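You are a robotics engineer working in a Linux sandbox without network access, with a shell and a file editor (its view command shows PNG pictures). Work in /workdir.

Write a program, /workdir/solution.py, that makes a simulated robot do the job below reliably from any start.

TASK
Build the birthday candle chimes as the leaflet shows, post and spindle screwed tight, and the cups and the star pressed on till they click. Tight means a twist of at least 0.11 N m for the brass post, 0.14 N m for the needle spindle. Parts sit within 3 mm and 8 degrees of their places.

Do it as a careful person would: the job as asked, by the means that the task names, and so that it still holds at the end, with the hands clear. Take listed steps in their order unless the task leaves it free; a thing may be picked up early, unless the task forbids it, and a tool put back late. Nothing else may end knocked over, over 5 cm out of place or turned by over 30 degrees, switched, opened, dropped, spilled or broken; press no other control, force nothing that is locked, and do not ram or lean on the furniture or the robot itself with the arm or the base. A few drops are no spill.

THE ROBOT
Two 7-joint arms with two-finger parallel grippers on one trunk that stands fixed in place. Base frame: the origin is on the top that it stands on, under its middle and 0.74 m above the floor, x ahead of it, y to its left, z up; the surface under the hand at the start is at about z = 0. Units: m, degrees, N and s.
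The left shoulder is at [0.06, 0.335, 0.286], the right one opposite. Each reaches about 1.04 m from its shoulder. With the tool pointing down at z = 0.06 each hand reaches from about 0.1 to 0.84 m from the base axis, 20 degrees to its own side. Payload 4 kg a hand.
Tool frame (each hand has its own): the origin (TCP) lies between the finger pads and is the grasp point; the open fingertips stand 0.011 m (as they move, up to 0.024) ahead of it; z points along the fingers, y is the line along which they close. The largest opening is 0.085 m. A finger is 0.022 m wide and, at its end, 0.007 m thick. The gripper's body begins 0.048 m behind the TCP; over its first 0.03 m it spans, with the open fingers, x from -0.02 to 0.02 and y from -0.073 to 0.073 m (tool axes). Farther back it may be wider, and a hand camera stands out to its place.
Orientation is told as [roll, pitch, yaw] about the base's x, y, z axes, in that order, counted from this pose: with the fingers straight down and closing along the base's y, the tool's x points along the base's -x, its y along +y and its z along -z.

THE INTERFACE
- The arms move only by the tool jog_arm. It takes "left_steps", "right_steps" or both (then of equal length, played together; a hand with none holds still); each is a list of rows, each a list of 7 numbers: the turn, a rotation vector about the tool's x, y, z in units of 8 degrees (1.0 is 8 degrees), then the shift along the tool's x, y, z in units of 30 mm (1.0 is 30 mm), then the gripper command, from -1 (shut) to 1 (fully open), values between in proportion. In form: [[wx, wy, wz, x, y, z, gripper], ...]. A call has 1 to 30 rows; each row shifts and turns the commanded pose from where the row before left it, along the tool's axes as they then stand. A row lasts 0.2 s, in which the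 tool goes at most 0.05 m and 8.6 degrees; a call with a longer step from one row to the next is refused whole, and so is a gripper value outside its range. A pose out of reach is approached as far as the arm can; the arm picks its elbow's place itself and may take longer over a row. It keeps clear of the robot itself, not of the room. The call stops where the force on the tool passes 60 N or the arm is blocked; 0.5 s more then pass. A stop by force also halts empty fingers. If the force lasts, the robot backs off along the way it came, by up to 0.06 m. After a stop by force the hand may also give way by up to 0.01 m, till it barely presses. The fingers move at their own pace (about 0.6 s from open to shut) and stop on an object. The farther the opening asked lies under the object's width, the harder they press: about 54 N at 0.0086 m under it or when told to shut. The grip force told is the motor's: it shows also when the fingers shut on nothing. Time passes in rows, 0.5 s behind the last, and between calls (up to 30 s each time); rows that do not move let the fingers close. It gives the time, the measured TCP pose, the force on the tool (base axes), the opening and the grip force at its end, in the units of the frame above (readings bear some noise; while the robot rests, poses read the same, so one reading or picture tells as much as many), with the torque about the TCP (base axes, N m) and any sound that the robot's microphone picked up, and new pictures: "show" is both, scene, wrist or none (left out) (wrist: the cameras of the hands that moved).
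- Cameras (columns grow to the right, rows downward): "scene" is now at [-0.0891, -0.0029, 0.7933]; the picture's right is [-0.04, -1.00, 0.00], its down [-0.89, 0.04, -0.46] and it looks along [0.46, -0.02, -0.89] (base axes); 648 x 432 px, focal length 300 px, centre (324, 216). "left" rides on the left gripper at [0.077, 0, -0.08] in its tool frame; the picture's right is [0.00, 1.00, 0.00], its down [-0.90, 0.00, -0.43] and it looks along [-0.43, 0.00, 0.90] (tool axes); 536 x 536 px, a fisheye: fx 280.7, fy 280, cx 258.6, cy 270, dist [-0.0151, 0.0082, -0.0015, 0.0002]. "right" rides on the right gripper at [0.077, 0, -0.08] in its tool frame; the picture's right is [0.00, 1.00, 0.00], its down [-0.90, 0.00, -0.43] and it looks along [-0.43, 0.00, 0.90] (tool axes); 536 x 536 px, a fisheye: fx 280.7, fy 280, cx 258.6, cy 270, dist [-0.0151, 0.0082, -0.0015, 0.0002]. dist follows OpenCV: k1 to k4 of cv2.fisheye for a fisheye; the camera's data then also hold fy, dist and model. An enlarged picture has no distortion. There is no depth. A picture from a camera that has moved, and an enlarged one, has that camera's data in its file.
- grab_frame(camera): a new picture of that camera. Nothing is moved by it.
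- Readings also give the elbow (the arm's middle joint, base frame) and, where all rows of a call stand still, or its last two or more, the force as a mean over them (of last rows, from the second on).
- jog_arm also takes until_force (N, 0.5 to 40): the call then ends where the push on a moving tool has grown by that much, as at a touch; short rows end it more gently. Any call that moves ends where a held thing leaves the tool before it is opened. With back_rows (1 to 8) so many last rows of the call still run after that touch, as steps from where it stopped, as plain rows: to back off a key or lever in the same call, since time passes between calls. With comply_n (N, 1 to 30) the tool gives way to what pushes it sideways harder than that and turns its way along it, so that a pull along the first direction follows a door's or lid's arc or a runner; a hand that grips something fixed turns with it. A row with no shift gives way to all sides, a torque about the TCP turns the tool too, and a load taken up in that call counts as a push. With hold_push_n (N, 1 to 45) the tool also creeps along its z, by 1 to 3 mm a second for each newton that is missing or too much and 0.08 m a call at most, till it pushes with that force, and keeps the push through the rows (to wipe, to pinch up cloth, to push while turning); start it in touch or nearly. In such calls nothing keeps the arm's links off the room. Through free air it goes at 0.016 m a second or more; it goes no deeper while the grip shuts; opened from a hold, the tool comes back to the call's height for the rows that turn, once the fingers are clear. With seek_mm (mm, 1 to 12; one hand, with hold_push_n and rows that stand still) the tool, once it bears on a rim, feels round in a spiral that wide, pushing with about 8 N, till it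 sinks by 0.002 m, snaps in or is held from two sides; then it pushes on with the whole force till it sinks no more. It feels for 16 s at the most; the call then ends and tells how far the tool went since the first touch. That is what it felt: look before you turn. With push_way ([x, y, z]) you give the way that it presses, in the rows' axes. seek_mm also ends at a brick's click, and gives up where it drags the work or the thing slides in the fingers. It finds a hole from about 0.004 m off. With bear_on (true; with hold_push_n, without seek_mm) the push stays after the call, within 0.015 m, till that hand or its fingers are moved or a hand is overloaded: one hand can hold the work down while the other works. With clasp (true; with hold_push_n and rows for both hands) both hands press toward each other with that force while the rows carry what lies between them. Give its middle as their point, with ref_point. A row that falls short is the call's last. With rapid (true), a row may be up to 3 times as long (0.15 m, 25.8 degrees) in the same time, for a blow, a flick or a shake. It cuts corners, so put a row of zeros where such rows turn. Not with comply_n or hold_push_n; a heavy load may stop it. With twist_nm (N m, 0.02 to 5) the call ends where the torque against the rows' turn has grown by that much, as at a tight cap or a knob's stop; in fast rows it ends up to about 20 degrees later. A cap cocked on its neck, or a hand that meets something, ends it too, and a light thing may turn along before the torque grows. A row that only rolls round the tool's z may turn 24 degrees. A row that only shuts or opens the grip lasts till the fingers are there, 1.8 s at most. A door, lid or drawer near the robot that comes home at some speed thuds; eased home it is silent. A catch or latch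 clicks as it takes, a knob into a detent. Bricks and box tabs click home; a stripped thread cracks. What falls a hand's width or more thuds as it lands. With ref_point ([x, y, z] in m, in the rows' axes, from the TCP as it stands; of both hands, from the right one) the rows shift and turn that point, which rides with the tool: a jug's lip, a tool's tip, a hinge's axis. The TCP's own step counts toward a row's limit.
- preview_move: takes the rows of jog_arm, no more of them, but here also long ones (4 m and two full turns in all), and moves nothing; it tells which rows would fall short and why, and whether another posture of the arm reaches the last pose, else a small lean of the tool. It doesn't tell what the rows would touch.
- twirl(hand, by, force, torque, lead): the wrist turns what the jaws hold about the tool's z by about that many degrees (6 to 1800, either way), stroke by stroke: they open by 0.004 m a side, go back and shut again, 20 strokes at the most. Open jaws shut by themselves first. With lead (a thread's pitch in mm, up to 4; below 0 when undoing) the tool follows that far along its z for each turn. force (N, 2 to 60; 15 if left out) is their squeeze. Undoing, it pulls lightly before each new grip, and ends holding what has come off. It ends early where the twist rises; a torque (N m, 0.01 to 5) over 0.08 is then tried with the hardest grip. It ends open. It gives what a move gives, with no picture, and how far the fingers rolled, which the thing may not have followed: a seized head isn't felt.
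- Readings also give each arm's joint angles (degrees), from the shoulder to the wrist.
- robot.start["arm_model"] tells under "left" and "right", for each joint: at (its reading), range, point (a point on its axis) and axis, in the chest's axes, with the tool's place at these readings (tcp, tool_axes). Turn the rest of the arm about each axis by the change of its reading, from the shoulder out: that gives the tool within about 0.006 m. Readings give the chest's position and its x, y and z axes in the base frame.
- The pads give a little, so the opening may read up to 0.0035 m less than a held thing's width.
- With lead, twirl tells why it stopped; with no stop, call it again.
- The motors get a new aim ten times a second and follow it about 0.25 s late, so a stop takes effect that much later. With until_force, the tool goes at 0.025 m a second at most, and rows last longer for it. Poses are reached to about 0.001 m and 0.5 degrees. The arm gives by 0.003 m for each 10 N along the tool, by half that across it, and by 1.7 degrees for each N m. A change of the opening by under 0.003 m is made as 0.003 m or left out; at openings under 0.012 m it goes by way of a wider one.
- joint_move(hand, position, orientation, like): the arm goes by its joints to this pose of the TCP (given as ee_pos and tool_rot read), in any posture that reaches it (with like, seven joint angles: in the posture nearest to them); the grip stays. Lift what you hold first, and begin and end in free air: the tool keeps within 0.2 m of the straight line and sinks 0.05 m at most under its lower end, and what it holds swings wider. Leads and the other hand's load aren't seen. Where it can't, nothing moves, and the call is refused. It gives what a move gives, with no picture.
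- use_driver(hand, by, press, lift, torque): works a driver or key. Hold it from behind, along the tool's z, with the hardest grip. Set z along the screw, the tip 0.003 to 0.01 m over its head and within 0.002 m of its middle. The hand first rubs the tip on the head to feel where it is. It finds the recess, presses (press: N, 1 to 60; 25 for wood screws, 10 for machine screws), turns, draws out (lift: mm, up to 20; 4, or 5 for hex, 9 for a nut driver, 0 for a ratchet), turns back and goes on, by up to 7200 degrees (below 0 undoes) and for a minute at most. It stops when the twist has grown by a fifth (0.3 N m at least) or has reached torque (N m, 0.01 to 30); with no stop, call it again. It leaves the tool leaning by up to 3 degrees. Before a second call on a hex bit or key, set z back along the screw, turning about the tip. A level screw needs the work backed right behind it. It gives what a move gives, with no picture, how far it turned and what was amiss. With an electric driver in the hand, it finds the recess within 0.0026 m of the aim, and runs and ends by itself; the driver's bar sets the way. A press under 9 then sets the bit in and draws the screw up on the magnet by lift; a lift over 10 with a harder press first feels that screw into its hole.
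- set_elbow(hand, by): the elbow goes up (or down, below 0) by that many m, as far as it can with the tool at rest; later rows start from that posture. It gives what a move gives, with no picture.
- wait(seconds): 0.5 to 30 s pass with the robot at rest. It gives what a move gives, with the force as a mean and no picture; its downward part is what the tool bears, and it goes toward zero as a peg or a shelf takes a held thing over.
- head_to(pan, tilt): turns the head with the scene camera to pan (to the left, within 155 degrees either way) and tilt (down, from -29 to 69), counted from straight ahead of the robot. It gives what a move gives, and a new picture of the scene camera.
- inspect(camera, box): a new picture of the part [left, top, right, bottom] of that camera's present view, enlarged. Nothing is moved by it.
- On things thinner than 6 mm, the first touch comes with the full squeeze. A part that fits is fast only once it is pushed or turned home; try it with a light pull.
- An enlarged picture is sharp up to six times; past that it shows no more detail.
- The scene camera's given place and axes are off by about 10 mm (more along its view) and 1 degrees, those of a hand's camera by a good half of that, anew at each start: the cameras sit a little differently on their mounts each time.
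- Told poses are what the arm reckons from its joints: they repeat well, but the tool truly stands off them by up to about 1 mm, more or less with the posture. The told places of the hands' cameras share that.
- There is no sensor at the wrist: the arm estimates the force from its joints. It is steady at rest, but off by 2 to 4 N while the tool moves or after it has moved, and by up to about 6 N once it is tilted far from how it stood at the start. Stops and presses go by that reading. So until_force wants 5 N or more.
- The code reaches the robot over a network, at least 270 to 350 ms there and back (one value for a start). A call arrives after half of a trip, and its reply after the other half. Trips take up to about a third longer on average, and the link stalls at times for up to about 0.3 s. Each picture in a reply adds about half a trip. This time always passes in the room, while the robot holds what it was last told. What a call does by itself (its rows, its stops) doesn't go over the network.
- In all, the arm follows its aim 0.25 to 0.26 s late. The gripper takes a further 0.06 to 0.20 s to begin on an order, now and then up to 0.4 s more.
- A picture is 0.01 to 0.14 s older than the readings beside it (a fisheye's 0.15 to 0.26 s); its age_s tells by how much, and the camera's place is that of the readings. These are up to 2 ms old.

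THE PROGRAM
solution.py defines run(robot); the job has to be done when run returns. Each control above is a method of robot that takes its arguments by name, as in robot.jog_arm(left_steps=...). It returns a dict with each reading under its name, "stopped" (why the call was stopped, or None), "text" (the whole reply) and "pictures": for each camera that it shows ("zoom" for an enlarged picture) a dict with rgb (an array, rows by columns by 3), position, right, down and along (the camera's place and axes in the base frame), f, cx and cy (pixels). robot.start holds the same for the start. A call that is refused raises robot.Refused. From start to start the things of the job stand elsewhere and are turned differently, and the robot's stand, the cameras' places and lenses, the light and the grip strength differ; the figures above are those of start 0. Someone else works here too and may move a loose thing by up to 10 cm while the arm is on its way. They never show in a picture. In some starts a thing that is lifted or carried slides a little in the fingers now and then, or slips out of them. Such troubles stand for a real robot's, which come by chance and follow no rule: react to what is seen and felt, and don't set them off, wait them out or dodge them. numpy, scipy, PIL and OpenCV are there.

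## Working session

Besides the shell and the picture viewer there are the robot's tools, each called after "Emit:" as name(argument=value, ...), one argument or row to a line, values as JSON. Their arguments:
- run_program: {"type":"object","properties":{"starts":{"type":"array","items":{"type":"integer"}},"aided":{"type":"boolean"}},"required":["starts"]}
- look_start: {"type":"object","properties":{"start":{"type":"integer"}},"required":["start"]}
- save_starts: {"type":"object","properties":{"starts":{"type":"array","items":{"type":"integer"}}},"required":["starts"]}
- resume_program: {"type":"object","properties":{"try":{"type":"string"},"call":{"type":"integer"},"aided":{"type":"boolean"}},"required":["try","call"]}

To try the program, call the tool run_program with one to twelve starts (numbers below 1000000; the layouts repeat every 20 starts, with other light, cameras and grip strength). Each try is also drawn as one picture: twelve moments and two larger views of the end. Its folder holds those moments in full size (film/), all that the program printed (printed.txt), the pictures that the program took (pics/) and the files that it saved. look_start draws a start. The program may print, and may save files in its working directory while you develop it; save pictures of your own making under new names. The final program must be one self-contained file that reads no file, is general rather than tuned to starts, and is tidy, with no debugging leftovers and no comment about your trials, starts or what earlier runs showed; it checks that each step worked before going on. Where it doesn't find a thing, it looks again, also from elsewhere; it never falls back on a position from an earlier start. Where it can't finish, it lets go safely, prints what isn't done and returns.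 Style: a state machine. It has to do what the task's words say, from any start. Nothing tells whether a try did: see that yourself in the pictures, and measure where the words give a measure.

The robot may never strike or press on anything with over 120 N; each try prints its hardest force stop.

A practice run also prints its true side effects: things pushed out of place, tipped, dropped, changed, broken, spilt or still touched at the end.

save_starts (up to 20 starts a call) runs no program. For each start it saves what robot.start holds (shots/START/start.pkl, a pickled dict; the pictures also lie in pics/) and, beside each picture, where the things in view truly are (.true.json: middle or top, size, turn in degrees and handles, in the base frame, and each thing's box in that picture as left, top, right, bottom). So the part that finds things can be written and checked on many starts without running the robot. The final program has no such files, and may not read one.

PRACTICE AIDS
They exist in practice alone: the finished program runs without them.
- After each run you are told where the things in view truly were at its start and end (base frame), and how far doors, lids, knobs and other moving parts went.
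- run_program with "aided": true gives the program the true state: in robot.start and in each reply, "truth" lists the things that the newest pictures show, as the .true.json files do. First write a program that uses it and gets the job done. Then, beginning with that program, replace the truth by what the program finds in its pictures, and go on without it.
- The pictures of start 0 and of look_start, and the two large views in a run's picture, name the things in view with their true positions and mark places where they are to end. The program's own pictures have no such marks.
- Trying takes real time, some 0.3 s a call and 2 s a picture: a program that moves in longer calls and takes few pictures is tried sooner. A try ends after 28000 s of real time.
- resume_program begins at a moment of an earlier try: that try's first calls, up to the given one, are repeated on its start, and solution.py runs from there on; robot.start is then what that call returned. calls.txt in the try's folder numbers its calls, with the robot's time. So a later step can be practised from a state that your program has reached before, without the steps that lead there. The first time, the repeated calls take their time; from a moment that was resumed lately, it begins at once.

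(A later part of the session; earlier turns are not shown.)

```bash
cd /workdir && for r in 010 011 012 013 014 015 016 017; do echo "=== $r"; awk '/^def run/,0' runs/${r}_start0/solution.py | head -70; echo "--- printed"; head -c 2500 runs/${r}_start0/printed.txt; done 2>&1 | head -400
```

```text
=== 010
def run(robot):
    x = X(robot); L,R = x.L,x.R
    B=np.array([0.2157,0.0498,0]); BL=np.array([0.2169,0.0514,0])
    R.g=-0.24
    R.say('tw',x.up(robot.twirl(hand='right',by=120,force=20,torque=0.3,lead=1.0))); R.aim=R.pose
    R.go(up(R.aim,0.1)); R.travel(P([0.4,-0.35,0.28],[0,0,90]),0.25)
    holes=[BL+rot('z',171.3+45+90*k)@[0.06,0,0] for k in range(4)]
    cups=[([0.4416,0.3301,0],[0,0,-90]),([0.183,0.218,0],[0,20,-90]),([0.198,0.422,0],[0,-0,0])]
    for k,hk in [(0,2)]:
        G=P(np.array(cups[k][0])+[0,0,0.0395],[0,0,-90])
        L.grip(0.036); L.travel(up(G,0.06),0.22); L.go(G,step=0.01); L.say('grip',L.grip(0.0))
        D=P(holes[hk]+[0,0,0.0395+0.010],[0,0,171.3+45+90*hk+180])
        L.go(up(G,0.04),step=0.01); L.travel(up(D,0.022),0.2); L.say('over'); L.zoom(holes[hk]+[0,0,0.035],0.07,f'over{k}')
        L.say('touch',L.go(up(D,-0.003),step=0.001,until_force=6)); L.zoom(holes[hk]+[0,0,0.035],0.07,f'touch{k}')
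        for f in [10,15,20,30,40]:
            L.say(f'push {f}',x.up(robot.jog_arm(left_steps=[[0,0,0,0,0,0,L.g]]*10,hold_push_n=f)))
            show_truth(x.head(B,0.25,f'h'),['cup'])
        L.aim=L.pose
        L.say('pull',L.go(up(L.aim,0.004),step=0.001,until_force=6))
        L.grip(0.036); L.go(up(D,0.1)); L.zoom(holes[hk]+[0,0,0.035],0.07,f'done{k}')
        G=P([0.3665,0.2089,0.006+0.07],[0,0,180])
        L.grip(0.03); L.travel(up(G,0.07),0.22); L.go(G,step=0.01); L.say('grip',L.grip(0.010))
        D=P(holes[hk]+[0,0,0.025+0.07],[0,0,171.3+45+90*hk+180])
        L.go(up(G,0.04),step=0.01); L.travel(up(D,0.028),0.22); L.say('over'); L.zoom(holes[hk]+[0,0,0.07],0.12,f'cover{k}')
        L.say('touch',L.go(up(D,-0.003),step=0.001,until_force=6)); L.zoom(holes[hk]+[0,0,0.07],0.12,f'ctouch{k}')
        L.grip(0.03); L.go(up(D,0.1)); show_truth(x.head(B,0.25,f'h'),['candle'])
        L.travel(P([0.4,0.35,0.28],[0,0,-90]),0.25)
    G=P([0.256,-0.177,0.022+0.022],[0,0,83])
    R.grip(0.04); R.travel(up(G,0.07),0.22); R.zoom([0.256,-0.177,0.03],0.13,'brk'); R.go(G,step=0.01); R.say('grip',R.grip(0.0))
    D=P(B+[0,0,0.106+0.022],[0,0,81.3])
    R.go(up(G,0.04),step=0.01); R.travel(up(D,0.027),0.2); R.say('over'); R.zoom(B+[0,0,0.125],0.12,'bover')
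    R.say('touch',R.go(up(D,-0.003),step=0.001,until_force=6)); R.zoom(B+[0,0,0.125],0.12,'btouch')
    R.grip(0.04); R.go(up(D,0.1)); show_truth(x.head(B,0.25,f'h'),['bracket'])
--- printed
tw 114.2 [0.2161, 0.05, 0.1052] [-0.1, 0.2, 138.1] F [1.6, 0.1, -0.9] T [0.0, 0.12, -0.05] w 0.0324 0.0 fingers rolled: 17.0 | strokes: 2 | stopped: the twist at the wrist rose to the torque asked for
grip 131.0 [0.4413, 0.3307, 0.0398] [-0.1, 0.1, -89.9] F [1.2, 0.3, 3.1] T [0.05, 0.26, -0.13] w 0.02 53.9 
over 137.8 [0.2648, 0.0869, 0.0713] [0.2, -0.1, -143.7] F [2.0, 0.0, 1.5] T [0.09, 0.35, 0.01] w 0.02 53.3 
touch 143.5 [0.2661, 0.0869, 0.054] [0.2, -0.1, -143.7] F [1.9, -0.1, 1.3] T [0.14, 0.05, -0.01] w 0.02 53.0 stopped in row 21 (left hand): the force on the tool changed by as much as was asked; the commanded pose now lies on the row's line, as far along as the tool got
push 10 147.1 [0.2662, 0.0867, 0.0538] [0.3, 0.0, -143.7] F [1.8, 1.3, 10.8] T [0.2, 0.07, -0.02] w 0.02 53.6 
   truth brass candle cup [0.197, 0.421, 0.017] 106.0 0 [0.0, 0.033]
   truth brass candle cup [0.348, 0.437, 0.015] -27.0 41 [-0.014, 0.044]
   truth brass candle cup [0.182, 0.217, 0.017] 95.0 0 [0.0, 0.033]
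   truth brass candle cup [0.264, 0.085, 0.031] -172.0 0 [0.014, 0.047]
push 15 151.2 [0.2663, 0.0866, 0.0538] [0.3, 0.0, -143.7] F [1.1, 2.2, 16.0] T [0.23, 0.1, -0.03] w 0.02 53.4 
   truth brass candle cup [0.197, 0.421, 0.017] 106.0 0 [0.0, 0.033]
   truth brass candle cup [0.348, 0.437, 0.015] -27.0 41 [-0.014, 0.044]
   truth brass candle cup [0.182, 0.217, 0.017] 95.0 0 [0.0, 0.033]
   truth brass candle cup [0.264, 0.085, 0.031] -172.0 0 [0.014, 0.047]
push 20 154.7 [0.2664, 0.0866, 0.0537] [0.3, 0.0, -143.7] F [0.9, 2.5, 18.7] T [0.25, 0.13, -0.04] w 0.02 53.2 
   truth brass candle cup [0.197, 0.421, 0.017] 106.0 0 [0.0, 0.033]
   truth brass candle cup [0.348, 0.437, 0.015] -27.0 41 [-0.014, 0.044]
   truth brass candle cup [0.182, 0.217, 0.017] 95.0 0 [0.0, 0.033]
   truth brass candle cup [0.265, 0.085, 0.031] -173.0 0 [0.014, 0.047]
push 30 158.3 [0.2664, 0.087, 0.0508] [0.2, -0.1, -143.6] F [-1.0, 2.7, 28.4] T [0.42, 0.12, -0.05] w 0.02 53.4 heard: snap
   truth brass candle cup [0.197, 0.421, 0.017] 106.0 0 [0.0, 0.033]
   truth brass candle cup [0.348, 0.437, 0.015] -27.0 41 [-0.014, 0.044]
   truth brass candle cup [0.182, 0.217, 0.017] 95.0 0 [0.0, 0.033]
   truth brass candle cup [0.265, 0.085, 0.03] -173.0 0 [0.013, 0.046]
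push 40 161.8 [0.2664, 0.087, 0.0507] [0.2, 0.0, -143.6] F [-2.5, 4.4, 41.6] T [0.49, 0.18, -0.04] w 0.02 54.0 
   truth brass candle cup [0.197, 0.421, 0.017] 106.0 0 [0.0, 0.033]
   truth brass candle cup [0.348, 0.437, 0.015=== 011
def run(robot):
    x = X(robot); L,R = x.L,x.R
    for k,v in robot.wait(seconds=0.5).items(): x.last[k]=v
    R.aim=R.pose; L.aim=L.pose
    B=np.array([0.2157,0.0498,0])
    ax=np.array([0.352,0.914,-0.12]); ax/=np.linalg.norm(ax)
    foot=np.array([0.218,-0.464,0.012]); mid=foot+ax*0.04
    R.grip(0.04)
    for i,(az,t) in enumerate([(160,0),(69+180,0),(69,25)]):
        Rm=lean(az,t,True); T=lookpose(mid,0.19,R2rpy(Rm)); R.travel(T,0.22 if i==0 else 0.1); R.zoom(mid,0.13,f'sp{i}'); R.say('look')
    S=frame(foot,axes_from(ax,[0,0,1]))
    nut=foot+ax*0.013
    Rm=lean(69,45,True); G=backoff(frame(nut,Rm),0.024-0.002)
    R.travel(backoff(G,0.06),0); R.zoom(mid,0.13,'sp3'); R.go(G,step=0.01); R.say('at'); R.say('grip',R.grip(0)); R.zoom(nut,0.1,'spgrip')
    rel=inv(G)@S
    R.go(up(G,0.03),step=0.01); R.go(up(G,0.2)); R.zoom((R.pose@rel)[:3,3],0.1,'spheld')
    best=None
    for az in [-60,-45,-80,-20]:
        # yaw of the upright spindle so that the tool leans toward az
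        D0=frame(B+[0,0,0.135],np.eye(3))@inv(rel); b=-D0[:3,2]; a0=np.degrees(np.arctan2(b[1],b[0]))
        D=frame(B+[0,0,0.135],rot('z',az-a0))@inv(rel)
        if R.travel(up(D,0.03),0.22) is not None: break
    R.say('over'); R.go(D,step=0.01); R.zoom(B+[0,0,0.135],0.08,'spover')
    pickle.dump(rel,open('rel.pkl','wb'))
    R.say('touch',R.go(up(D,-0.022),step=0.001,until_force=6)); R.zoom(B+[0,0,0.135],0.08,'sptouch')
    show_truth(x.head(B+[0,0,0.1],0.25,f'h'),['spindle','bracket'])
--- printed
  preview: right hand would fall short: row 3 (row 3: joint 4 at its end (1 is at the shoulder); short by 0.029 m and 0.0 degrees; another posture of the arm reaches the last pose)
look 245.1 [0.2365, -0.4286, 0.0987] [-0.2, -0.1, 159.8] F [-1.8, 1.3, -0.7] T [-0.24, -0.24, 0.03] w 0.04 0.2 
look 250.4 [0.2349, -0.4231, 0.0994] [-0.2, 0.1, -111.0] F [-0.5, 3.2, -1.8] T [-0.46, -0.05, 0.12] w 0.04 0.0 
  preview: right hand would fall short: row 2, 3, 4 (row 2: joint 4 at its end (1 is at the shoulder); short by 0.015 m and 90.0 degrees; another posture of the arm reaches the last pose)
look 260.6 [0.2446, -0.3955, 0.0915] [0.0, 25.1, 68.8] F [-2.0, -0.2, -2.0] T [-0.22, -0.19, 0.01] w 0.04 0.0 
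at 265.9 [0.228, -0.4378, 0.0263] [-0.3, 45.0, 68.7] F [-2.5, -0.8, -1.3] T [-0.28, -0.17, 0.04] w 0.04 0.1 
grip 267.4 [0.2282, -0.4373, 0.0255] [-0.3, 45.0, 68.7] F [-3.1, -1.2, -1.3] T [-0.2, -0.25, 0.16] w 0.0216 53.6 
over 277.2 [0.2242, 0.0351, 0.1915] [-0.2, -52.1, 120.2] F [-0.2, 0.2, -1.1] T [0.08, -0.16, -0.07] w 0.0216 53.6 
touch 284.6 [0.2243, 0.0352, 0.1437] [0.0, -52.3, 120.1] F [-2.4, 4.6, -1.7] T [0.06, -0.22, 0.05] w 0.0216 53.8 stopped in row 21 (right hand): the force on the tool changed by as much as was asked; the commanded pose now lies on the row's line, as far along as the tool got
   truth steel bell bracket [0.216, 0.05, 0.123] -98.0 0 [0.106, 0.14]
   truth needle spindle [0.217, 0.049, 0.166] -48.0 0 [0.122, 0.21]
=== 012
def run(robot):
    x = X(robot); L,R = x.L,x.R
    for k,v in robot.wait(seconds=0.5).items(): x.last[k]=v
    R.aim=R.pose; L.aim=L.pose; R.g=-1
    B=np.array([0.2157,0.0498,0])
    D=up(R.pose,0.002); D[:3,3]+=[-0.001,0.0009,0]
    R.go(D); R.say('corr'); 
    R.say('touch',R.go(up(D,-0.012),step=0.001,until_force=6)); R.zoom(B+[0,0,0.135],0.08,'sptouch')
    show_truth(x.head(B+[0,0,0.1],0.25,f'h'),['spindle','bracket'])
    R.grip(0.036); R.go(backoff(R.aim,0.07),step=0.02); R.zoom(B+[0,0,0.15],0.12,'spfree')
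    show_truth(x.head(B+[0,0,0.1],0.25,f'h'),['spindle','bracket'])
    R.go(up(R.aim,0.08)); R.travel(P(B+[0,0,0.25],[0,0,90]),0.25)
    R.say('palm',R.go(P(B+[0,0,0.15],[0,0,90]),step=0.004,until_force=6)); R.zoom(B+[0,0,0.13],0.08,'palm')
    show_truth(x.head(B+[0,0,0.1],0.25,f'h'),['spindle','bracket'])
--- printed
corr 287.7 [0.2241, 0.0353, 0.1459] [-0.1, -52.2, 120.1] F [-1.9, 2.6, -1.6] T [-0.02, -0.22, -0.12] w 0.0216 53.9 
touch 290.4 [0.224, 0.0355, 0.1424] [-0.1, -52.2, 120.1] F [-0.9, 2.4, -0.3] T [-0.01, -0.23, 0.0] w 0.0216 53.1 stopped in row 9 (right hand): the force on the tool changed by as much as was asked; the commanded pose now lies on the row's line, as far along as the tool got
   truth steel bell bracket [0.216, 0.05, 0.123] -98.0 0 [0.106, 0.14]
   truth needle spindle [0.216, 0.049, 0.164] -48.0 0 [0.12, 0.208]
   truth steel bell bracket [0.216, 0.05, 0.123] -98.0 0 [0.106, 0.14]
   truth needle spindle [0.216, 0.049, 0.164] -48.0 0 [0.12, 0.208]
palm 308.2 [0.2155, 0.0506, 0.16] [-0.2, 0.2, 90.1] F [-0.2, 2.7, -1.7] T [-0.45, -0.09, -0.07] w 0.0364 0.1 stopped in row 24 (right hand): the force on the tool changed by as much as was asked; the commanded pose now lies on the row's line, as far along as the tool got
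   truth steel bell bracket [0.216, 0.05, 0.123] -98.0 0 [0.106, 0.14]
   truth needle spindle [0.216, 0.049, 0.164] -49.0 0 [0.12, 0.208]
=== 013
def run(robot):
    x = X(robot); L,R = x.L,x.R
    for k,v in robot.wait(seconds=0.5).items(): x.last[k]=v
    R.aim=R.pose; L.aim=L.pose; R.g=0.03/0.0425-1
    B=np.array([0.2157,0.0498,0])
    R.go(up(R.aim,0.004)); R.go(P(B+[0,0,0.161],[0,0,90])); R.say('at')
    for i in range(5):
        rep=x.up(robot.twirl(hand='right',by=720,force=20,torque=0.3,lead=1.0)); R.say('tw',rep)
        show_truth(x.head(B+[0,0,0.1],0.25,f'h'),['spindle','bracket'])
    R.zoom(B+[0,0,0.13],0.08,'done')
--- printed
at 312.3 [0.2156, 0.0502, 0.1613] [0.2, -0.3, 90.1] F [-0.2, 2.0, -3.1] T [-0.34, -0.05, 0.03] w 0.0304 0.2 
tw 384.4 [0.2197, 0.047, 0.1608] [0.1, -0.5, -12.2] F [-0.6, 2.5, -0.7] T [-0.36, -0.05, -0.03] w 0.0128 0.1 fingers rolled: 643.0 | strokes: 5
   truth steel bell bracket [0.22, 0.048, 0.123] -97.0 0 [0.106, 0.14]
   truth needle spindle [0.22, 0.047, 0.162] 100.0 0 [0.118, 0.206]
tw 442.0 [0.2186, 0.0472, 0.1594] [-0.1, -0.2, 167.8] F [-0.2, 2.4, -0.4] T [-0.39, -0.05, 0.03] w 0.0128 0.0 fingers rolled: 720.0 | strokes: 5
   truth steel bell bracket [0.22, 0.048, 0.123] -97.0 0 [0.106, 0.14]
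   truth needle spindle [0.22, 0.047, 0.161] 138.0 0 [0.117, 0.205]
tw 505.3 [0.2197, 0.0473, 0.1575] [-0.2, 0.7, -172.2] F [1.4, 1.5, -0.9] T [-0.23, 0.17, 0.02] w 0.0128 0.1 fingers rolled: 700.0 | strokes: 5
   truth steel bell bracket [0.22, 0.048, 0.123] -97.0 0 [0.106, 0.14]
   truth needle spindle [0.22, 0.047, 0.159] -99.0 0 [0.115, 0.203]
tw 567.5 [0.2197, 0.0474, 0.1567] [0.0, 0.3, -108.3] F [1.4, 0.4, 2.2] T [-0.11, 0.26, 0.11] w 0.0128 0.0 fingers rolled: 415.0 | strokes: 6
   truth steel bell bracket [0.22, 0.048, 0.123] -98.0 0 [0.106, 0.14]
   truth needle spindle [0.22, 0.047, 0.158] -42.0 0 [0.114, 0.202]
tw 631.6 [0.2196, 0.0469, 0.1567] [0.0, -0.1, -98.4] F [-0.1, 0.8, -2.7] T [-0.13, 0.0, -0.08] w 0.0128 0.0 fingers rolled: 530.0 | strokes: 7
   truth steel bell bracket [0.22, 0.048, 0.123] -98.0 0 [0.106, 0.14]
   truth needle spindle [0.22, 0.047, 0.158] -44.0 0 [0.114, 0.202]
=== 014
def run(robot):
    x = X(robot); L,R = x.L,x.R
    for k,v in robot.wait(seconds=0.5).items(): x.last[k]=v
    R.aim=R.pose; L.aim=L.pose; R.g=0.03/0.0425-1
    B=np.array([0.2157,0.0498,0])
    R.go(up(R.aim,0.004)); R.go(P(B+[0,0,0.161],[0,0,90])); R.say('at'); R.zoom(B+[0,0,0.135],0.05,'a0')
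    R.say('grip',R.grip(0.019)); R.zoom(B+[0,0,0.135],0.05,'a1')
    R.say('grip',R.grip(0.0)); R.zoom(B+[0,0,0.135],0.05,'a2')
    show_truth(x.head(B+[0,0,0.1],0.25,f'h'),['spindle','base'])
    R.say('open',R.grip(0.03))
    for i in range(5):
        rep=x.up(robot.twirl(hand='right',by=60,force=20,torque=0.3,lead=1.0)); R.say('tw',rep)
        show_truth(x.head(B+[0,0,0.1],0.25,f'h'),['spindle','base'])
    R.zoom(B+[0,0,0.135],0.05,'a3')
--- printed
at 312.3 [0.2156, 0.0501, 0.1613] [0.2, -0.3, 90.1] F [-0.2, 2.0, -3.2] T [-0.33, -0.07, 0.02] w 0.0304 0.2 
grip 314.3 [0.2162, 0.0504, 0.162] [0.2, -0.3, 90.1] F [0.9, 1.0, 1.4] T [0.02, -0.04, -0.08] w 0.0184 0.1 
grip 316.8 [0.2158, 0.0498, 0.1626] [0.0, -0.1, 90.0] F [-0.6, -0.3, 2.9] T [-0.15, -0.34, 0.0] w 0.006 51.8 
   truth blue chime base [0.216, 0.05, 0.019] 171.0 0 [0.0, 0.038]
   truth needle spindle [0.216, 0.05, 0.164] -48.0 0 [0.12, 0.208]
open 320.6 [0.2158, 0.0497, 0.1625] [0.0, -0.1, 90.0] F [-1.1, 0.1, -2.1] T [-0.1, -0.34, -0.02] w 0.03 0.1 
tw 343.5 [0.2168, 0.0495, 0.1626] [-0.2, -0.4, 150.1] F [-0.6, 1.1, 0.6] T [-0.21, -0.11, -0.04] w 0.0128 0.0 fingers rolled: 60.0 | strokes: 2
   truth blue chime base [0.216, 0.05, 0.019] 171.0 0 [0.0, 0.038]
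   truth needle spindle [0.216, 0.05, 0.164] -66.0 0 [0.12, 0.208]
tw 357.4 [0.2167, 0.0496, 0.1622] [-0.1, -0.3, 151.4] F [-0.6, 3.4, -1.1] T [-0.54, 0.03, -0.04] w 0.0128 0.0 fingers rolled: 60.0 | strokes: 2
   truth blue chime base [0.216, 0.05, 0.019] 171.0 0 [0.0, 0.038]
   truth needle spindle [0.216, 0.05, 0.164] -117.0 0 [0.12, 0.208]
tw 371.3 [0.2165, 0.0496, 0.1621] [0.1, -0.2, 136.2] F [-0.6, 0.8, 0.1] T [-0.14, -0.11, -0.09] w 0.0128 0.0 fingers rolled: 60.0 | strokes: 1
   truth blue chime base [0.216, 0.05, 0.019] 171.0 0 [0.0, 0.038]
   truth needle spindle [0.216, 0.05, 0.164] -171.0 0 [0.12, 0.208]
tw 394.8 [0.2166, 0.0501, 0.1622] [-0.1, -0.1, -164.0] F [-1.0, 0.8, 0.5] T [-0.16, -0.14, -0.07] w 0.0128 0.0 fingers rolled: 60.0 | strokes: 2
   truth blue chime base [0.216, 0.05, 0.019] 171.0 0 [0.0, 0.038]
   truth needle spindle [0.216, 0.05, 0.164] 147.0 0 [0.12, 0.208]
tw 402.2 [0.2164, 0.0499, 0.162] [-0.1, -0.1, 136.3] F [0.8, 1.4, -0.3] T [-0.24, 0.09, -0.08] w 0.0128 0.1 fingers rolled: 60.0 | strokes: 1
   truth blue chime base [0.216, 0.05, 0.019] 171.0 0 [0.0, 0.038]
   truth needle spindle [0.216, 0.05, 0.163] 87.0 0 [0.119, 0.207]
=== 015
def run(robot):
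    x = X(robot); L,R = x.L,x.R
    for k,v in robot.wait(seconds=0.5).items(): x.last[k]=v
    R.aim=R.pose; L.aim=L.pose; R.g=0.03/0.0425-1
    B=np.array([0.2197,0.0472,0])
    def tz():
        rep=x.up(robot.wait(seconds=0.5)); F=np.array(R['contact_force']); T=np.array(R['ft_torque']); d=np.array(R['ee_pos'])-B
        return np.round([T[2],(T+np.cross(d,F))[2]],2), F
    R.go(P(B+[0,0,0.175],[0,0,-98])); R.say('grip',R.grip(0)); print(tz())
    for i in range(5):
        R.go(R.aim@frame(R=rot('z',8))); print('needle',i,tz())
    show_truth(x.head(B+[0,0,0.1],0.25,f'h'),['spindle','base','bracket'])
    R.grip(0.04); R.go(up(R.aim,0.09))
    G=backoff(frame(B+[0,0,0.125],lean(-10,30,False)),0.019)
    R.travel(backoff(G,0.06),0.25); R.go(G,step=0.01); R.say('grip',R.grip(0)); print(tz()); R.zoom(B+[0,0,0.125],0.08,'g0')
    for i in range(1,13):
        R.go(frame(B,rot('z',-4*i))@frame(-B)@G); print('nut',i,tz(),R['width'],[l for l in x.last['text'].split('\n') if 'heard' in l])
        if i%3==0: show_truth(x.head(B+[0,0,0.1],0.25,f'h'),['spindle','base','bracket'])
    R.zoom(B+[0,0,0.125],0.08,'g1')
    R.grip(0.04); print(tz()); R.go(backoff(R.aim,0.08))
    show_truth(x.head(B+[0,0,0.1],0.25,f'h'),['spindle','base','bracket'])
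--- printed
grip 637.4 [0.2196, 0.0466, 0.1746] [0.0, -0.1, -97.8] F [0.2, 0.7, -2.2] T [-0.04, 0.02, -0.01] w 0.006 51.9 
(array([0., 0.]), array([ 0.4,  0.7, -2.3]))
needle 0 (array([0.02, 0.02]), array([-1. ,  0.1, -1.2]))
needle 1 (array([-0.05, -0.05]), array([-0.9, -0.3, -2.1]))
needle 2 (array([-0.01, -0.01]), array([-2.3,  0.5, -1.6]))
needle 3 (array([-0.06, -0.06]), array([-0.6,  2. , -0.5]))
needle 4 (array([0.01, 0.01]), array([-3.3,  0.3, -1.1]))
   truth blue chime base [0.22, 0.047, 0.019] 172.0 0 [0.0, 0.038]
   truth steel bell bracket [0.22, 0.048, 0.123] -98.0 0 [0.106, 0.14]
   truth needle spindle [0.22, 0.047, 0.158] -44.0 0 [0.114, 0.202]
grip 664.3 [0.2289, 0.0455, 0.1416] [-0.1, -29.9, 170.3] F [-0.5, 0.8, -1.4] T [0.27, 0.1, -0.23] w 0.0216 53.5 
(array([-0.24, -0.23]), array([-0.4,  1.4, -1.1]))
nut 1 (array([0.07, 0.07]), array([-0.7, -0.3, -1.6])) 0.0216 []
nut 2 (array([-0.05, -0.03]), array([-1.1,  3.1, -0.8])) 0.0216 []
nut 3 (array([-0.07, -0.08]), array([-1.9, -0.2, -0.9])) 0.0216 []
   truth blue chime base [0.22, 0.047, 0.019] 172.0 0 [0.0, 0.038]
   truth steel bell bracket [0.22, 0.048, 0.123] -100.0 0 [0.106, 0.14]
   truth needle spindle [0.22, 0.047, 0.158] -55.0 0 [0.114, 0.202]
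nut 4 (array([ 0.  , -0.01]), array([-1.2, -0.5, -0.6])) 0.0216 []
nut 5 (array([0.13, 0.15]), array([-0.5,  2.7, -0.7])) 0.0216 []
nut 6 (array([0.31, 0.35]), array([0.8, 4.7, 0.1])) 0.0216 []
   truth blue chime base [0.22, 0.047, 0.019] 172.0 0 [0.0, 0.038]
   truth steel bell bracket [0.22, 0.047, 0.123] -100.0 0 [0.106, 0.14]
   truth needle spindle [0.22, 0.047, 0.158] -63.0 0 [0.114, 0.202]
nut 7 (array([0.33, 0.37]), array([ 0.2,  5.4, -0.9])) 0.022 []
nut 8 (array([0.22, 0.24]), array([ 0.5,  2.5, -0.3])) 0.022 []
nut 9 (array([0.22, 0.25]), array([0.5, 4.5, 0.1])) 0.022 []
   truth blue chime base [0.22, 0.047, 0.019] 172.0 0 [0.0, 0.038]
   truth steel bell bracket [0.22, 0.047, 0.123] -100.0 0 [0.106, 0.14]
   truth needle spindle [0.22, 0.047, 0.158] -65.0 0 [0.114, 0.202]
nut 10 (array([0.29, 0.3 ]), array([-0.2,  1.9,  0.3])) 0.0216 []
nut 11 (array([0.38, 0.43]), array([2.9, 4.2, 0.5])) 0.0216 []
nut 12 (array([0.33, 0.37]), array([3.5, 1.8, 0.5])) 0.0216 []
   truth blue chime base [0.22, 0.047, 0.019] 172.0 0 [0.0, 0.038]
   truth steel bell bracket [0.22, 0.048, 0.123] -100.0 0 [0.106, 0.14]
   truth needle spindle [0.22, 0.047, 0.158] -66.0 0 [0.114, 0.202]
(array([0.11, 0.13]), array([0.7, 1.8, 0.3]))
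   truth blue chime base [0.22=== 016
def run(robot):
    x = XX(robot); L,R = x.L,x.R
    for k,v in robot.wait(seconds=0.5).items(): x.last[k]=v
    R.aim=R.pose; L.aim=L.pose
    B=np.array([0.2197,0.0472,0]); tr=lambda *k: show_truth(x.head(np.array([0.3,-0.1,0.05]),0.6,'h'),k)
    R.grip(0.05); R.go(up(R.aim,0.11))
    BR=frame(B+[0,0,0.106],rot('z',-98))
    def place(rel,goal,lift,name,azs,w,below=0.003,mid=0.01):
        b=-(inv(rel))[:3,2]; 
        for az in azs:
            D=goal@frame(turn=rot('z',az))@inv(rel)
            if R.travel(up(D,lift+0.012),0.26) is not None: break
        R.go(up(D,lift),step=0.01); e=up(D,lift)[:3,3]-R.pose[:3,3]; R.say('over'); R.zoom(goal[:3,3]+[0,0,lift+mid],0.14,name+'_over')
        D=D.copy(); D[:2,3]+=e[:2]
        R.go(up(D,lift-0.002)); R.say('touch',R.go(up(D,-below),step=0.002,until_force=6)); R.zoom(goal[:3,3]+[0,0,mid],0.14,name+'_touch')
        return D
    # far bell
    S=frame([0.464,-0.1345,0.0075],axes_from([0.383,0.037,0.923],[1,0,0]))
    S=looks(R,S,BELL,0.01,0.08,[[0,0,-20]],'bell')
    S=frame(S[:3,3],axes_from(S[:3,2],[0,0,-1]))
    G=grasp(S,0.004,0,-22,0.005); R.travel(backoff(G,0.04),0); R.go(G,step=0.01); R.say('grip',R.grip(0.033)); rel=inv(G)@S
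    R.go(up(G,0.03),step=0.015); R.go(up(G,0.1)); R.zoom(apply(R.pose@rel,[0,0,0.01]),0.08,'bell_held')
    place(rel,BR@frame([0.044,0,0.008]),0.032,'bell',[180,0],0.05); tr('copper')
    R.grip(0.046); R.go(backoff(R.aim,0.04),step=0.02); R.go(up(R.aim,0.1)); tr('copper','base')
    # wheel
    S=frame([0.416,-0.301,0.053],rot('y',7)@rot('z',-91))@frame([0,0,-0.047])
    S=looks(R,S,WHEEL,0.06,0.17,[[0,0,0],[0,0,60]],'wheel',dist=0.24,H=0.1)
    G=grasp(S,0.079,90,0,0.008); R.grip(0.035); R.travel(backoff(G,0.04),0); R.go(G,step=0.01); R.say('grip',R.grip(0.0)); rel=inv(G)@S
    R.go(up(G,0.03),step=0.015); R.go(up(G,0.2)); R.zoom(apply(R.pose@rel,[0,0,0.06]),0.12,'wheel_held'); tr('wheel')
    goal=frame(B+[0,0,0.202-0.052-0.03],rot('z',-98))
    place(rel,goal,0.036,'wheel',[0,90,180,270],0.03,0.004,0.05); tr('wheel','base')
    R.grip(0.03); tr('wheel'); R.go(up(R.aim,0.05),step=0.02); tr('wheel','copper'); R.zoom(B+[0,0,0.19],0.17,'wheel_on')
    x.up(robot.wait(seconds=2)); tr('wheel')
--- printed
bell fit [ 0.4632 -0.1344  0.0087] [0.384 0.017 0.923] 0.92
grip 647.8 [0.4654, -0.1333, 0.0302] [0.0, 0.7, 2.6] F [-1.7, 0.5, -1.0] T [-0.1, -0.21, 0.0] w 0.0356 15.2 
  preview: right hand would fall short: row 2, 3 (row 2: joint 3, 7 at its end (1 is at the shoulder); short by 0.212 m and 62.0 degrees; another posture of the arm reaches the last pose)
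over 671.1 [0.213, -0.0031, 0.166] [0.1, -21.8, 81.7] F [0.8, 3.7, 0.7] T [-0.53, 0.08, 0.1] w 0.0356 15.5 
touch 677.6 [0.2129, -0.0031, 0.1359] [0.2, -22.0, 81.8] F [0.5, 1.7, 0.5] T [-0.06, 0.05, 0.03] w 0.0356 15.9 stopped in row 17 (right hand): the force on the tool changed by as much as was asked; the commanded pose now lies on the row's line, as far along as the tool got
   truth copper bell [0.214, 0.004, 0.124] 178.0 1 [0.114, 0.135]
   truth copper bell [0.199, -0.207, 0.016] 64.0 21 [-0.002, 0.033]
   truth blue chime base [0.22, 0.047, 0.019] 172.0 0 [0.0, 0.038]
   truth copper bell [0.214, 0.004, 0.124] 178.0 0 [0.114, 0.134]
   truth copper bell [0.199, -0.207, 0.016] 64.0 21 [-0.002, 0.033]
wheel fit [ 0.4105 -0.3011  0.0058] [ 0.115 -0.004  0.993] 0.8
grip 702.5 [0.4211, -0.3001, 0.0995] [0.1, 6.4, -0.4] F [-0.2, 0.1, 1.3] T [0.02, -0.08, 0.02] w 0.016 54.1 
   truth brass vane wheel [0.416, -0.3, 0.253] -91.0 7 [0.198, 0.308]
  preview: right hand would fall short: row 2, 3 (row 2: the arm would meet the robot's body; short by 0.086 m and 2.0 degrees; another posture of the arm reaches the last pose)
over 723.6 [0.2197, 0.0475, 0.2505] [0.1, 0.2, -8.2] F [-1.1, 2.2, 0.4] T [-0.34, -0.1, 0.0] w 0.016 53.6 
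touch 729.8 [0.2194, 0.0475, 0.2218] [0.1, 0.2, -8.2] F [0.0, 1.9, -1.0] T [-0.33, 0.04, 0.01] w 0.016 52.8 stopped in row 17 (right hand): the force on the tool changed by as much as was asked; the commanded pose now lies on the row's line, as far along as the tool got
   truth blue chime base [0.22, 0.047, 0.019] 172.0 0 [0.0, 0.038]
   truth brass vane wheel [0.22, 0.047, 0.175] -99.0 1 [0.127, 0.223]
   truth brass vane wheel [0.22, 0.047, 0.175] -99.0 0 [0.128, 0.222]
   truth copper bell [0.214, 0.004, 0.124] 178.0 0 [0.114, 0.134]
   truth copper bell [0.199, -0.207, 0.016] 64.0 21 [-0.002, 0.033]
   truth brass vane wheel [0.22, 0.047, 0.175] -99.0 0 [0.128, 0.222]
   truth brass vane wheel [0.22, 0.047, 0.175] -99.0 0 [0.128, 0.222]
=== 017
def run(robot):
    x = XX(robot); L,R = x.L,x.R
    for k,v in robot.wait(seconds=0.5).items(): x.last[k]=v
    R.aim=R.pose; L.aim=L.pose
    B=np.array([0.2197,0.0472,0]); tr=lambda *k: show_truth(x.head(np.array([0.3,-0.1,0.05]),0.6,'h'),k)
    R.grip(0.035); R.go(up(R.aim,0.11))
    def place(rel,goal,lift,name,azs,w,below=0.003,mid=0.01,size=0.07):
        for az in azs:
            D=goal@frame(turn=rot('z',az))@inv(rel)
            if R.travel(up(D,lift+0.012),0.28) is not None: break
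        R.go(up(D,lift),step=0.01); e=up(D,lift)[:3,3]-R.pose[:3,3]; R.say('over'); R.zoom(goal[:3,3]+[0,0,lift+mid],size,name+'_over')
        D=D.copy(); D[:2,3]+=e[:2]
        R.go(up(D,lift-0.002)); R.say('touch',R.go(up(D,-below),step=0.002,until_force=6)); R.zoom(goal[:3,3]+[0,0,mid],size,name+'_touch')
        return D
    S=frame([0.4105,-0.3011,0.0058],axes_from([0.115,-0.004,0.993],rot('z',-91)@X))
    G=grasp(S,0.079,270,0,0.008); R.travel(backoff(G,0.04),0.24); R.go(G,step=0.01); R.say('grip',R.grip(0.0)); rel=inv(G)@S
    R.go(up(G,0.03),step=0.015)
    place(rel,frame(B+[0,0,0.128],rot('z',-98)),0.03,'wheel',[0,90,180,270],0.03,0.004,0.07)
    R.grip(0.036); R.go(up(R.aim,0.05),step=0.025); tr('wheel')
    ax=unit(np.array([0.993,0.031,-0.118])); sx=unit(np.cross(Z,ax)); S=frame([0.289,-0.1516,0.0207],np.c_[sx,np.cross(ax,sx),ax])
    R.travel(P([0.3,-0.22,0.26],[0,0,180]),0.26); R.zoom([0.34,-0.24,0.01],0.36,'board0')
    S=looks(R,S,STAR,0.024,0.08,[[0,0,180]],'star',sig=(.004,.004,.0003,.02,.02,.1),dist=0.17)
    ax=S[:3,2]; az=np.degrees(np.arctan2(ax[1],ax[0])); Rm=lean(az,36,True)
    corner=apply(S,[0,0,0.0135]); corner[2]=0.012+0.002
    G=frame(corner-Rm@[-0.011,0,0.0238],Rm)
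    R.travel(backoff(G,0.04),0); R.zoom(apply(S,[0,0,0.024]),0.08,'star_pre'); R.go(G,step=0.01); R.say('at'); R.say('grip',R.grip(0.019)); rel=inv(R.pose)@S; R.zoom(apply(S,[0,0,0.02]),0.07,'star_grip')
    R.go(up(G,0.03),step=0.015); R.go(up(G,0.12)); v=View(R.zoom(apply(R.pose@rel,[0,0,0.02]),0.07,'star_held'),FIX)
    T,_,s=fit(STAR,R.pose@rel,[v],(.001,.001,.001,.05,.05,.05),(12,8,5,3,3)); print('held',np.round(between(R.pose@rel,T)*[1e3,1e3,1e3,57,57,57],1),s); cv2.imwrite('star_heldfit.png',overlay(STAR,T,v,1)); tr('star')
    b=-inv(rel)[:3,2]; a0=np.degrees(np.arctan2(b[1],b[0]))
    place(rel,frame(B+[0,0,0.2145],rot('z',-8-a0)),0.012,'star',[0],0.03,0.002,0.01); tr('star','wheel')
    R.grip(0.036); R.go(backoff(R.aim,0.05),step=0.02); tr('star','wheel'); R.zoom(B+[0,0,0.23],0.09,'star_free')
    R.go(up(R.aim,0.05)); G=P(B+[0,0,0.2145+0.022+0.024],[0,0,82]); R.grip(0.02)
    R.travel(up(G,0.04),0.3); R.zoom(B+[0,0,0.23],0.09,'star_top'); R.go(G,step=0.01); R.say('grip',R.grip(0.0))
    for f in [10,20,30,40]:
        R.say(f'push {f}',x.up(robot.jog_arm(right_steps=[[0,0,0,0,0,0,R.g]]*6,hold_push_n=f))); tr('star','wheel')
    R.aim=R.pose; R.zoom(B+[0,0,0.23],0.07,'star_pressed'); R.grip(0.02); R.go(up(R.aim,0.06)); tr('star','wheel','base'); R.zoom(B+[0,0,0.21],0.16,'star_done')
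    R.travel(lookpose([0.33,-0.24,0.01],0.33,[-30,0,180],8),0.25); R.zoom([0.34,-0.24,0.01],0.34,'board1')
--- printed
grip 645.8 [0.4225, -0.3009, 0.0988] [-0.3, -6.7, 179.3] F [-0.1, 0.7, -0.4] T [-0.05, -0.01, 0.12] w 0.016 53.6 
over 654.0 [0.2204, 0.0475, 0.2519] [-0.1, 0.0, 172.3] F [-0.5, 1.6, -1.3] T [-0.15, -0.07, -0.02] w 0.016 53.4 
touch 660.1 [0.2196, 0.0474, 0.2216] [0.0, 0.0, 172.3] F [-0.3, 1.9, 0.1] T [-0.26, -0.03, 0.07] w 0.016 53.6 stopped in row 16 (right hand): the force on the tool changed by as much as was asked; the commanded pose now lies on the row's line, as far along as the tool got
   truth brass vane wheel [0.22, 0.047, 0.175] -98.0 0 [0.128, 0.222]
star fit [ 0.2894 -0.151   0.0208] [ 0.996  0.031 -0.089] 0.88
at 681.9 [0.3071, -0.1509, 0.0389] [0.3, 36.3, 1.8] F [-1.1, -1.2, -1.5] T [0.03, 0.06, -0.23] w 0.0356 0.1 
grip 683.2 [0.3072, -0.151, 0.0386] [0.3, 36.3, 1.8] F [-0.7, -1.0, -1.4] T [0.05, 0.14, -0.17] w 0.0236 19.4 
held [-0.4 -0.6 -0.8 -3.6  0.  -0.2] 0.5412450362480907
   truth yellow star [0.313, -0.151, 0.138] 92.0 97 [0.127, 0.149]
over 696.6 [0.2388, 0.0444, 0.2418] [0.6, -59.0, 171.1] F [0.0, -1.6, -1.2] T [0.23, 0.09, -0.29] w 0.0236 19.4 
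touch 701.1 [0.2387, 0.0451, 0.2312] [0.6, -59.1, 171.1] F [-0.3, -1.9, 0.9] T [0.1, 0.09, -0.34] w 0.0236 19.5 stopped in row 7 (right hand): the force on the tool changed by as much as was asked; the commanded pose now lies on the row's line, as far along as the tool got
   truth brass vane wheel [0.22, 0.047, 0.175] -98.0 2 [0.126, 0.224]
   truth yellow star [0.219, 0.048, 0.239] -103.0 2 [0.215, 0.263]
   truth brass vane wheel [0.22, 0.047, 0.175] -98.0 0 [0.128, 0.223]
   truth yellow star [0.22, 0.048, 0.239] -103.0 0 [0.215, 0.263]
grip 717.7 [0.2195, 0.0473, 0.2607] [-0.3, 0.0, 82.1] F [-1.1, 2.8, 0.7] T [-0.39, -0.16, -0.08] w 0.006 53.1 
push 10 720.0 [0.2198, 0.0471, 0.2595] [-0.1, -0.1, 82.2] F [-2.4, 0.8, 9.4] T [-0.55, -0.09, -0.1] w 0.006 52.5 heard: snap
   truth brass vane wheel [0.22, 0.048, 0.175] -98.0 0 [0.128, 0.222]
   truth yellow star [0.22, 0.048, 0.238] -98.0 0 [0.214, 0.262]
push 20 722.7 [0.2202, 0.0472, 0.2594] [0.0, -0.1, 82.2] F [-3.5, -1.3, 19.9] T [-0.57, -0.02, -0.03] w 0.006 53.0 
   truth brass vane wheel [0.22, 0.048, 0.175] -98.0 1 [0.127, 0.223]
   truth yellow star [0.22, 0.048, 0.238] -98.0 0 [0.214, 0.262]
push 30 725.6 [0.2202, 0.0477, 0.2589] [0.0, -0.4, 82.2] F [-3.3, -1.9, 29.8] T [-0.6, -0.01, -0.04] w 0.006 53.3 
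   truth brass vane wheel [0.22, 0.047, 0.175] -98.0 1 [0.126, 0.224]
   truth yellow star [0.221, 0.049, 0.238] -98.0 1 [0.214
```

```bash
cd /workdir && export OMP_NUM_THREADS=1 && sed -i 's/^for a in \[.*/for a in [(s,"spindle") for s in (9,10,11,13,17)]+[(s,"star") for s in (1,2,6,7,9,10,11,13,14,15,16,17,18)]: diag(*a)/' /tmp/p2.py && time python3 /tmp/p2.py
```

```text
9 spindle [ 0.403 -0.194  0.018] tilt 102 head -107 base [0.193 0.045]
    left strain 0.0 pick 0.1 nocards 0.1 place 0.0 both inf  pick slants [75 90] place [ 0 15 30 45 60 75]
    right strain 0.0 pick 0.4 nocards 0.4 place 0.0 both inf  pick slants [90] place [ 0 15 30 45 60 75]
11 spindle [ 0.174 -0.237  0.008] tilt 97 head -95 base [ 0.286 -0.029]
    left strain 0.0 pick 0.1 nocards 0.1 place 0.0 both inf  pick slants [60 75 90] place [ 0 15 30 45 60]
    right strain 0.0 pick inf nocards inf place 0.0 both inf  pick slants [] place [ 0 15 30 45 60 75]
13 spindle [ 0.465 -0.079  0.008] tilt 97 head 71 base [0.266 0.049]
    left strain 0.0 pick 2.4 nocards 1.1 place 0.0 both inf  pick slants [90] place [ 0 15 30 45 60 75]
    right strain 0.0 pick 2.4 nocards 1.1 place 0.0 both inf  pick slants [90] place [ 0 15 30 45 60 75]
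1 star [ 0.209 -0.277  0.006] tilt 97 head -149 base [ 0.384 -0.153]
    left strain 0.0 pick inf nocards inf place 0.0 both inf  pick slants [] place [ 0 15 30 45 60 75]
    right strain inf pick inf nocards inf place 0.0 both inf  pick slants [] place [ 0 15 30 45 60 75]
2 star [ 0.445 -0.068  0.008] tilt 90 head 42 base [ 0.219 -0.096]
    left strain 0.0 pick inf nocards inf place 0.0 both inf  pick slants [] place [ 0 15 30 45 60 75]
    right strain 0.0 pick inf nocards inf place 0.0 both inf  pick slants [] place [ 0 15 30 45 60 75]
6 star [ 0.206 -0.07   0.006] tilt 97 head -24 base [ 0.359 -0.06 ]
    left strain 0.0 pick inf nocards inf place 0.0 both inf  pick slants [] place [ 0 15 30 45 60 75]
    right strain 0.0 pick inf nocards inf place 0.0 both inf  pick slants [] place [ 0 15 30 45 60 75]
7 star [ 0.451 -0.272  0.018] tilt 97 head 105 base [ 0.314 -0.05 ]
    left strain 0.1 pick 2.5 nocards 2.5 place 0.0 both 5.7  pick slants [75 90] place [ 0 15 30 45 60 75]
    right strain 0.0 pick 0.8 nocards 0.8 place 0.0 both 5.4  pick slants [75 90] place [ 0 15 30 45 60 75]
10 star [ 0.199 -0.532  0.006] tilt 96 head 143 base [ 0.239 -0.099]
    left strain 3.6 pick inf nocards inf place 0.0 both inf  pick slants [] place [ 0 15 30 45 60 75]
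    right strain inf pick inf nocards inf place 0.0 both inf  pick slants [] place [ 0 15 30 45 60 75]
11 star [0.474 0.026 0.006] tilt 97 head 27 base [ 0.286 -0.029]
    left strain 0.0 pick 1.1 nocards 0.8 place 0.0 both inf  pick slants [90] place [ 0 15 30 45 60 75]
    right strain 0.0 pick 1.1 nocards 0.8 place 0.0 both inf  pick slants [90] place [ 0 15 30 45 60 75]
13 star [ 0.288 -0.223  0.018] tilt 97 head -84 base [0.266 0.049]
    left strain 0.0 pick inf nocards inf place 0.0 both inf  pick slants [] place [ 0 15 30 45 60 75]
    right strain 0.4 pick inf nocards inf place 0.0 both inf  pick slants [] place [ 0 15 30 45 60 75]
14 star [ 0.503 -0.265  0.006] tilt 96 head -20 base [0.342 0.04 ]
    left strain inf pick inf nocards inf place 0.0 both inf  pick slants [] place [ 0 15 30 45 60 75]
    right strain 0.0 pick 4.0 nocards 4.0 place 0.0 both inf  pick slants [90] place [ 0 15 30 45 60 75]
15 star [ 0.268 -0.398  0.015] tilt 100 head -67 base [0.253 0.027]
    left strain inf pick inf nocards inf place 0.0 both inf  pick slants [] place [ 0 15 30 45 60 75]
    right strain 0.0 pick inf nocards inf place 0.0 both inf  pick slants [] place [ 0 15 30 45 60 75]
16 star [ 0.207 -0.339  0.009] tilt 85 head -40 base [0.27  0.038]
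    left strain inf pick inf nocards inf place 0.0 both inf  pick slants [] place [ 0 15 30 45 60 75]
    right strain 0.1 pick inf nocards inf place 0.0 both inf  pick slants [] place [ 0 15 30 45 60 75]
17 star [ 0.207 -0.328  0.01 ] tilt 83 head 88 base [ 0.283 -0.171]
    left strain 0.8 pick inf nocards inf place 0.0 both inf  pick slants [] place [ 0 15 30 45 60 75]
    right strain 1.1 pick inf nocards inf place 0.0 both inf  pick slants [] place [ 0 15 30 45 60 75]
18 star [ 0.141 -0.216  0.012] tilt 112 head -144 base [0.383 0.16 ]
    left strain inf pick inf nocards inf place 0.0 both inf  pick slants [] place [ 0 15 30 45 60 75]
    right strain inf pick inf nocards inf place 0.0 both inf  pick slants [] place [ 0 15 30 45 60 75]
real	0m39.424s
user	0m35.050s
sys	0m2.784s
```

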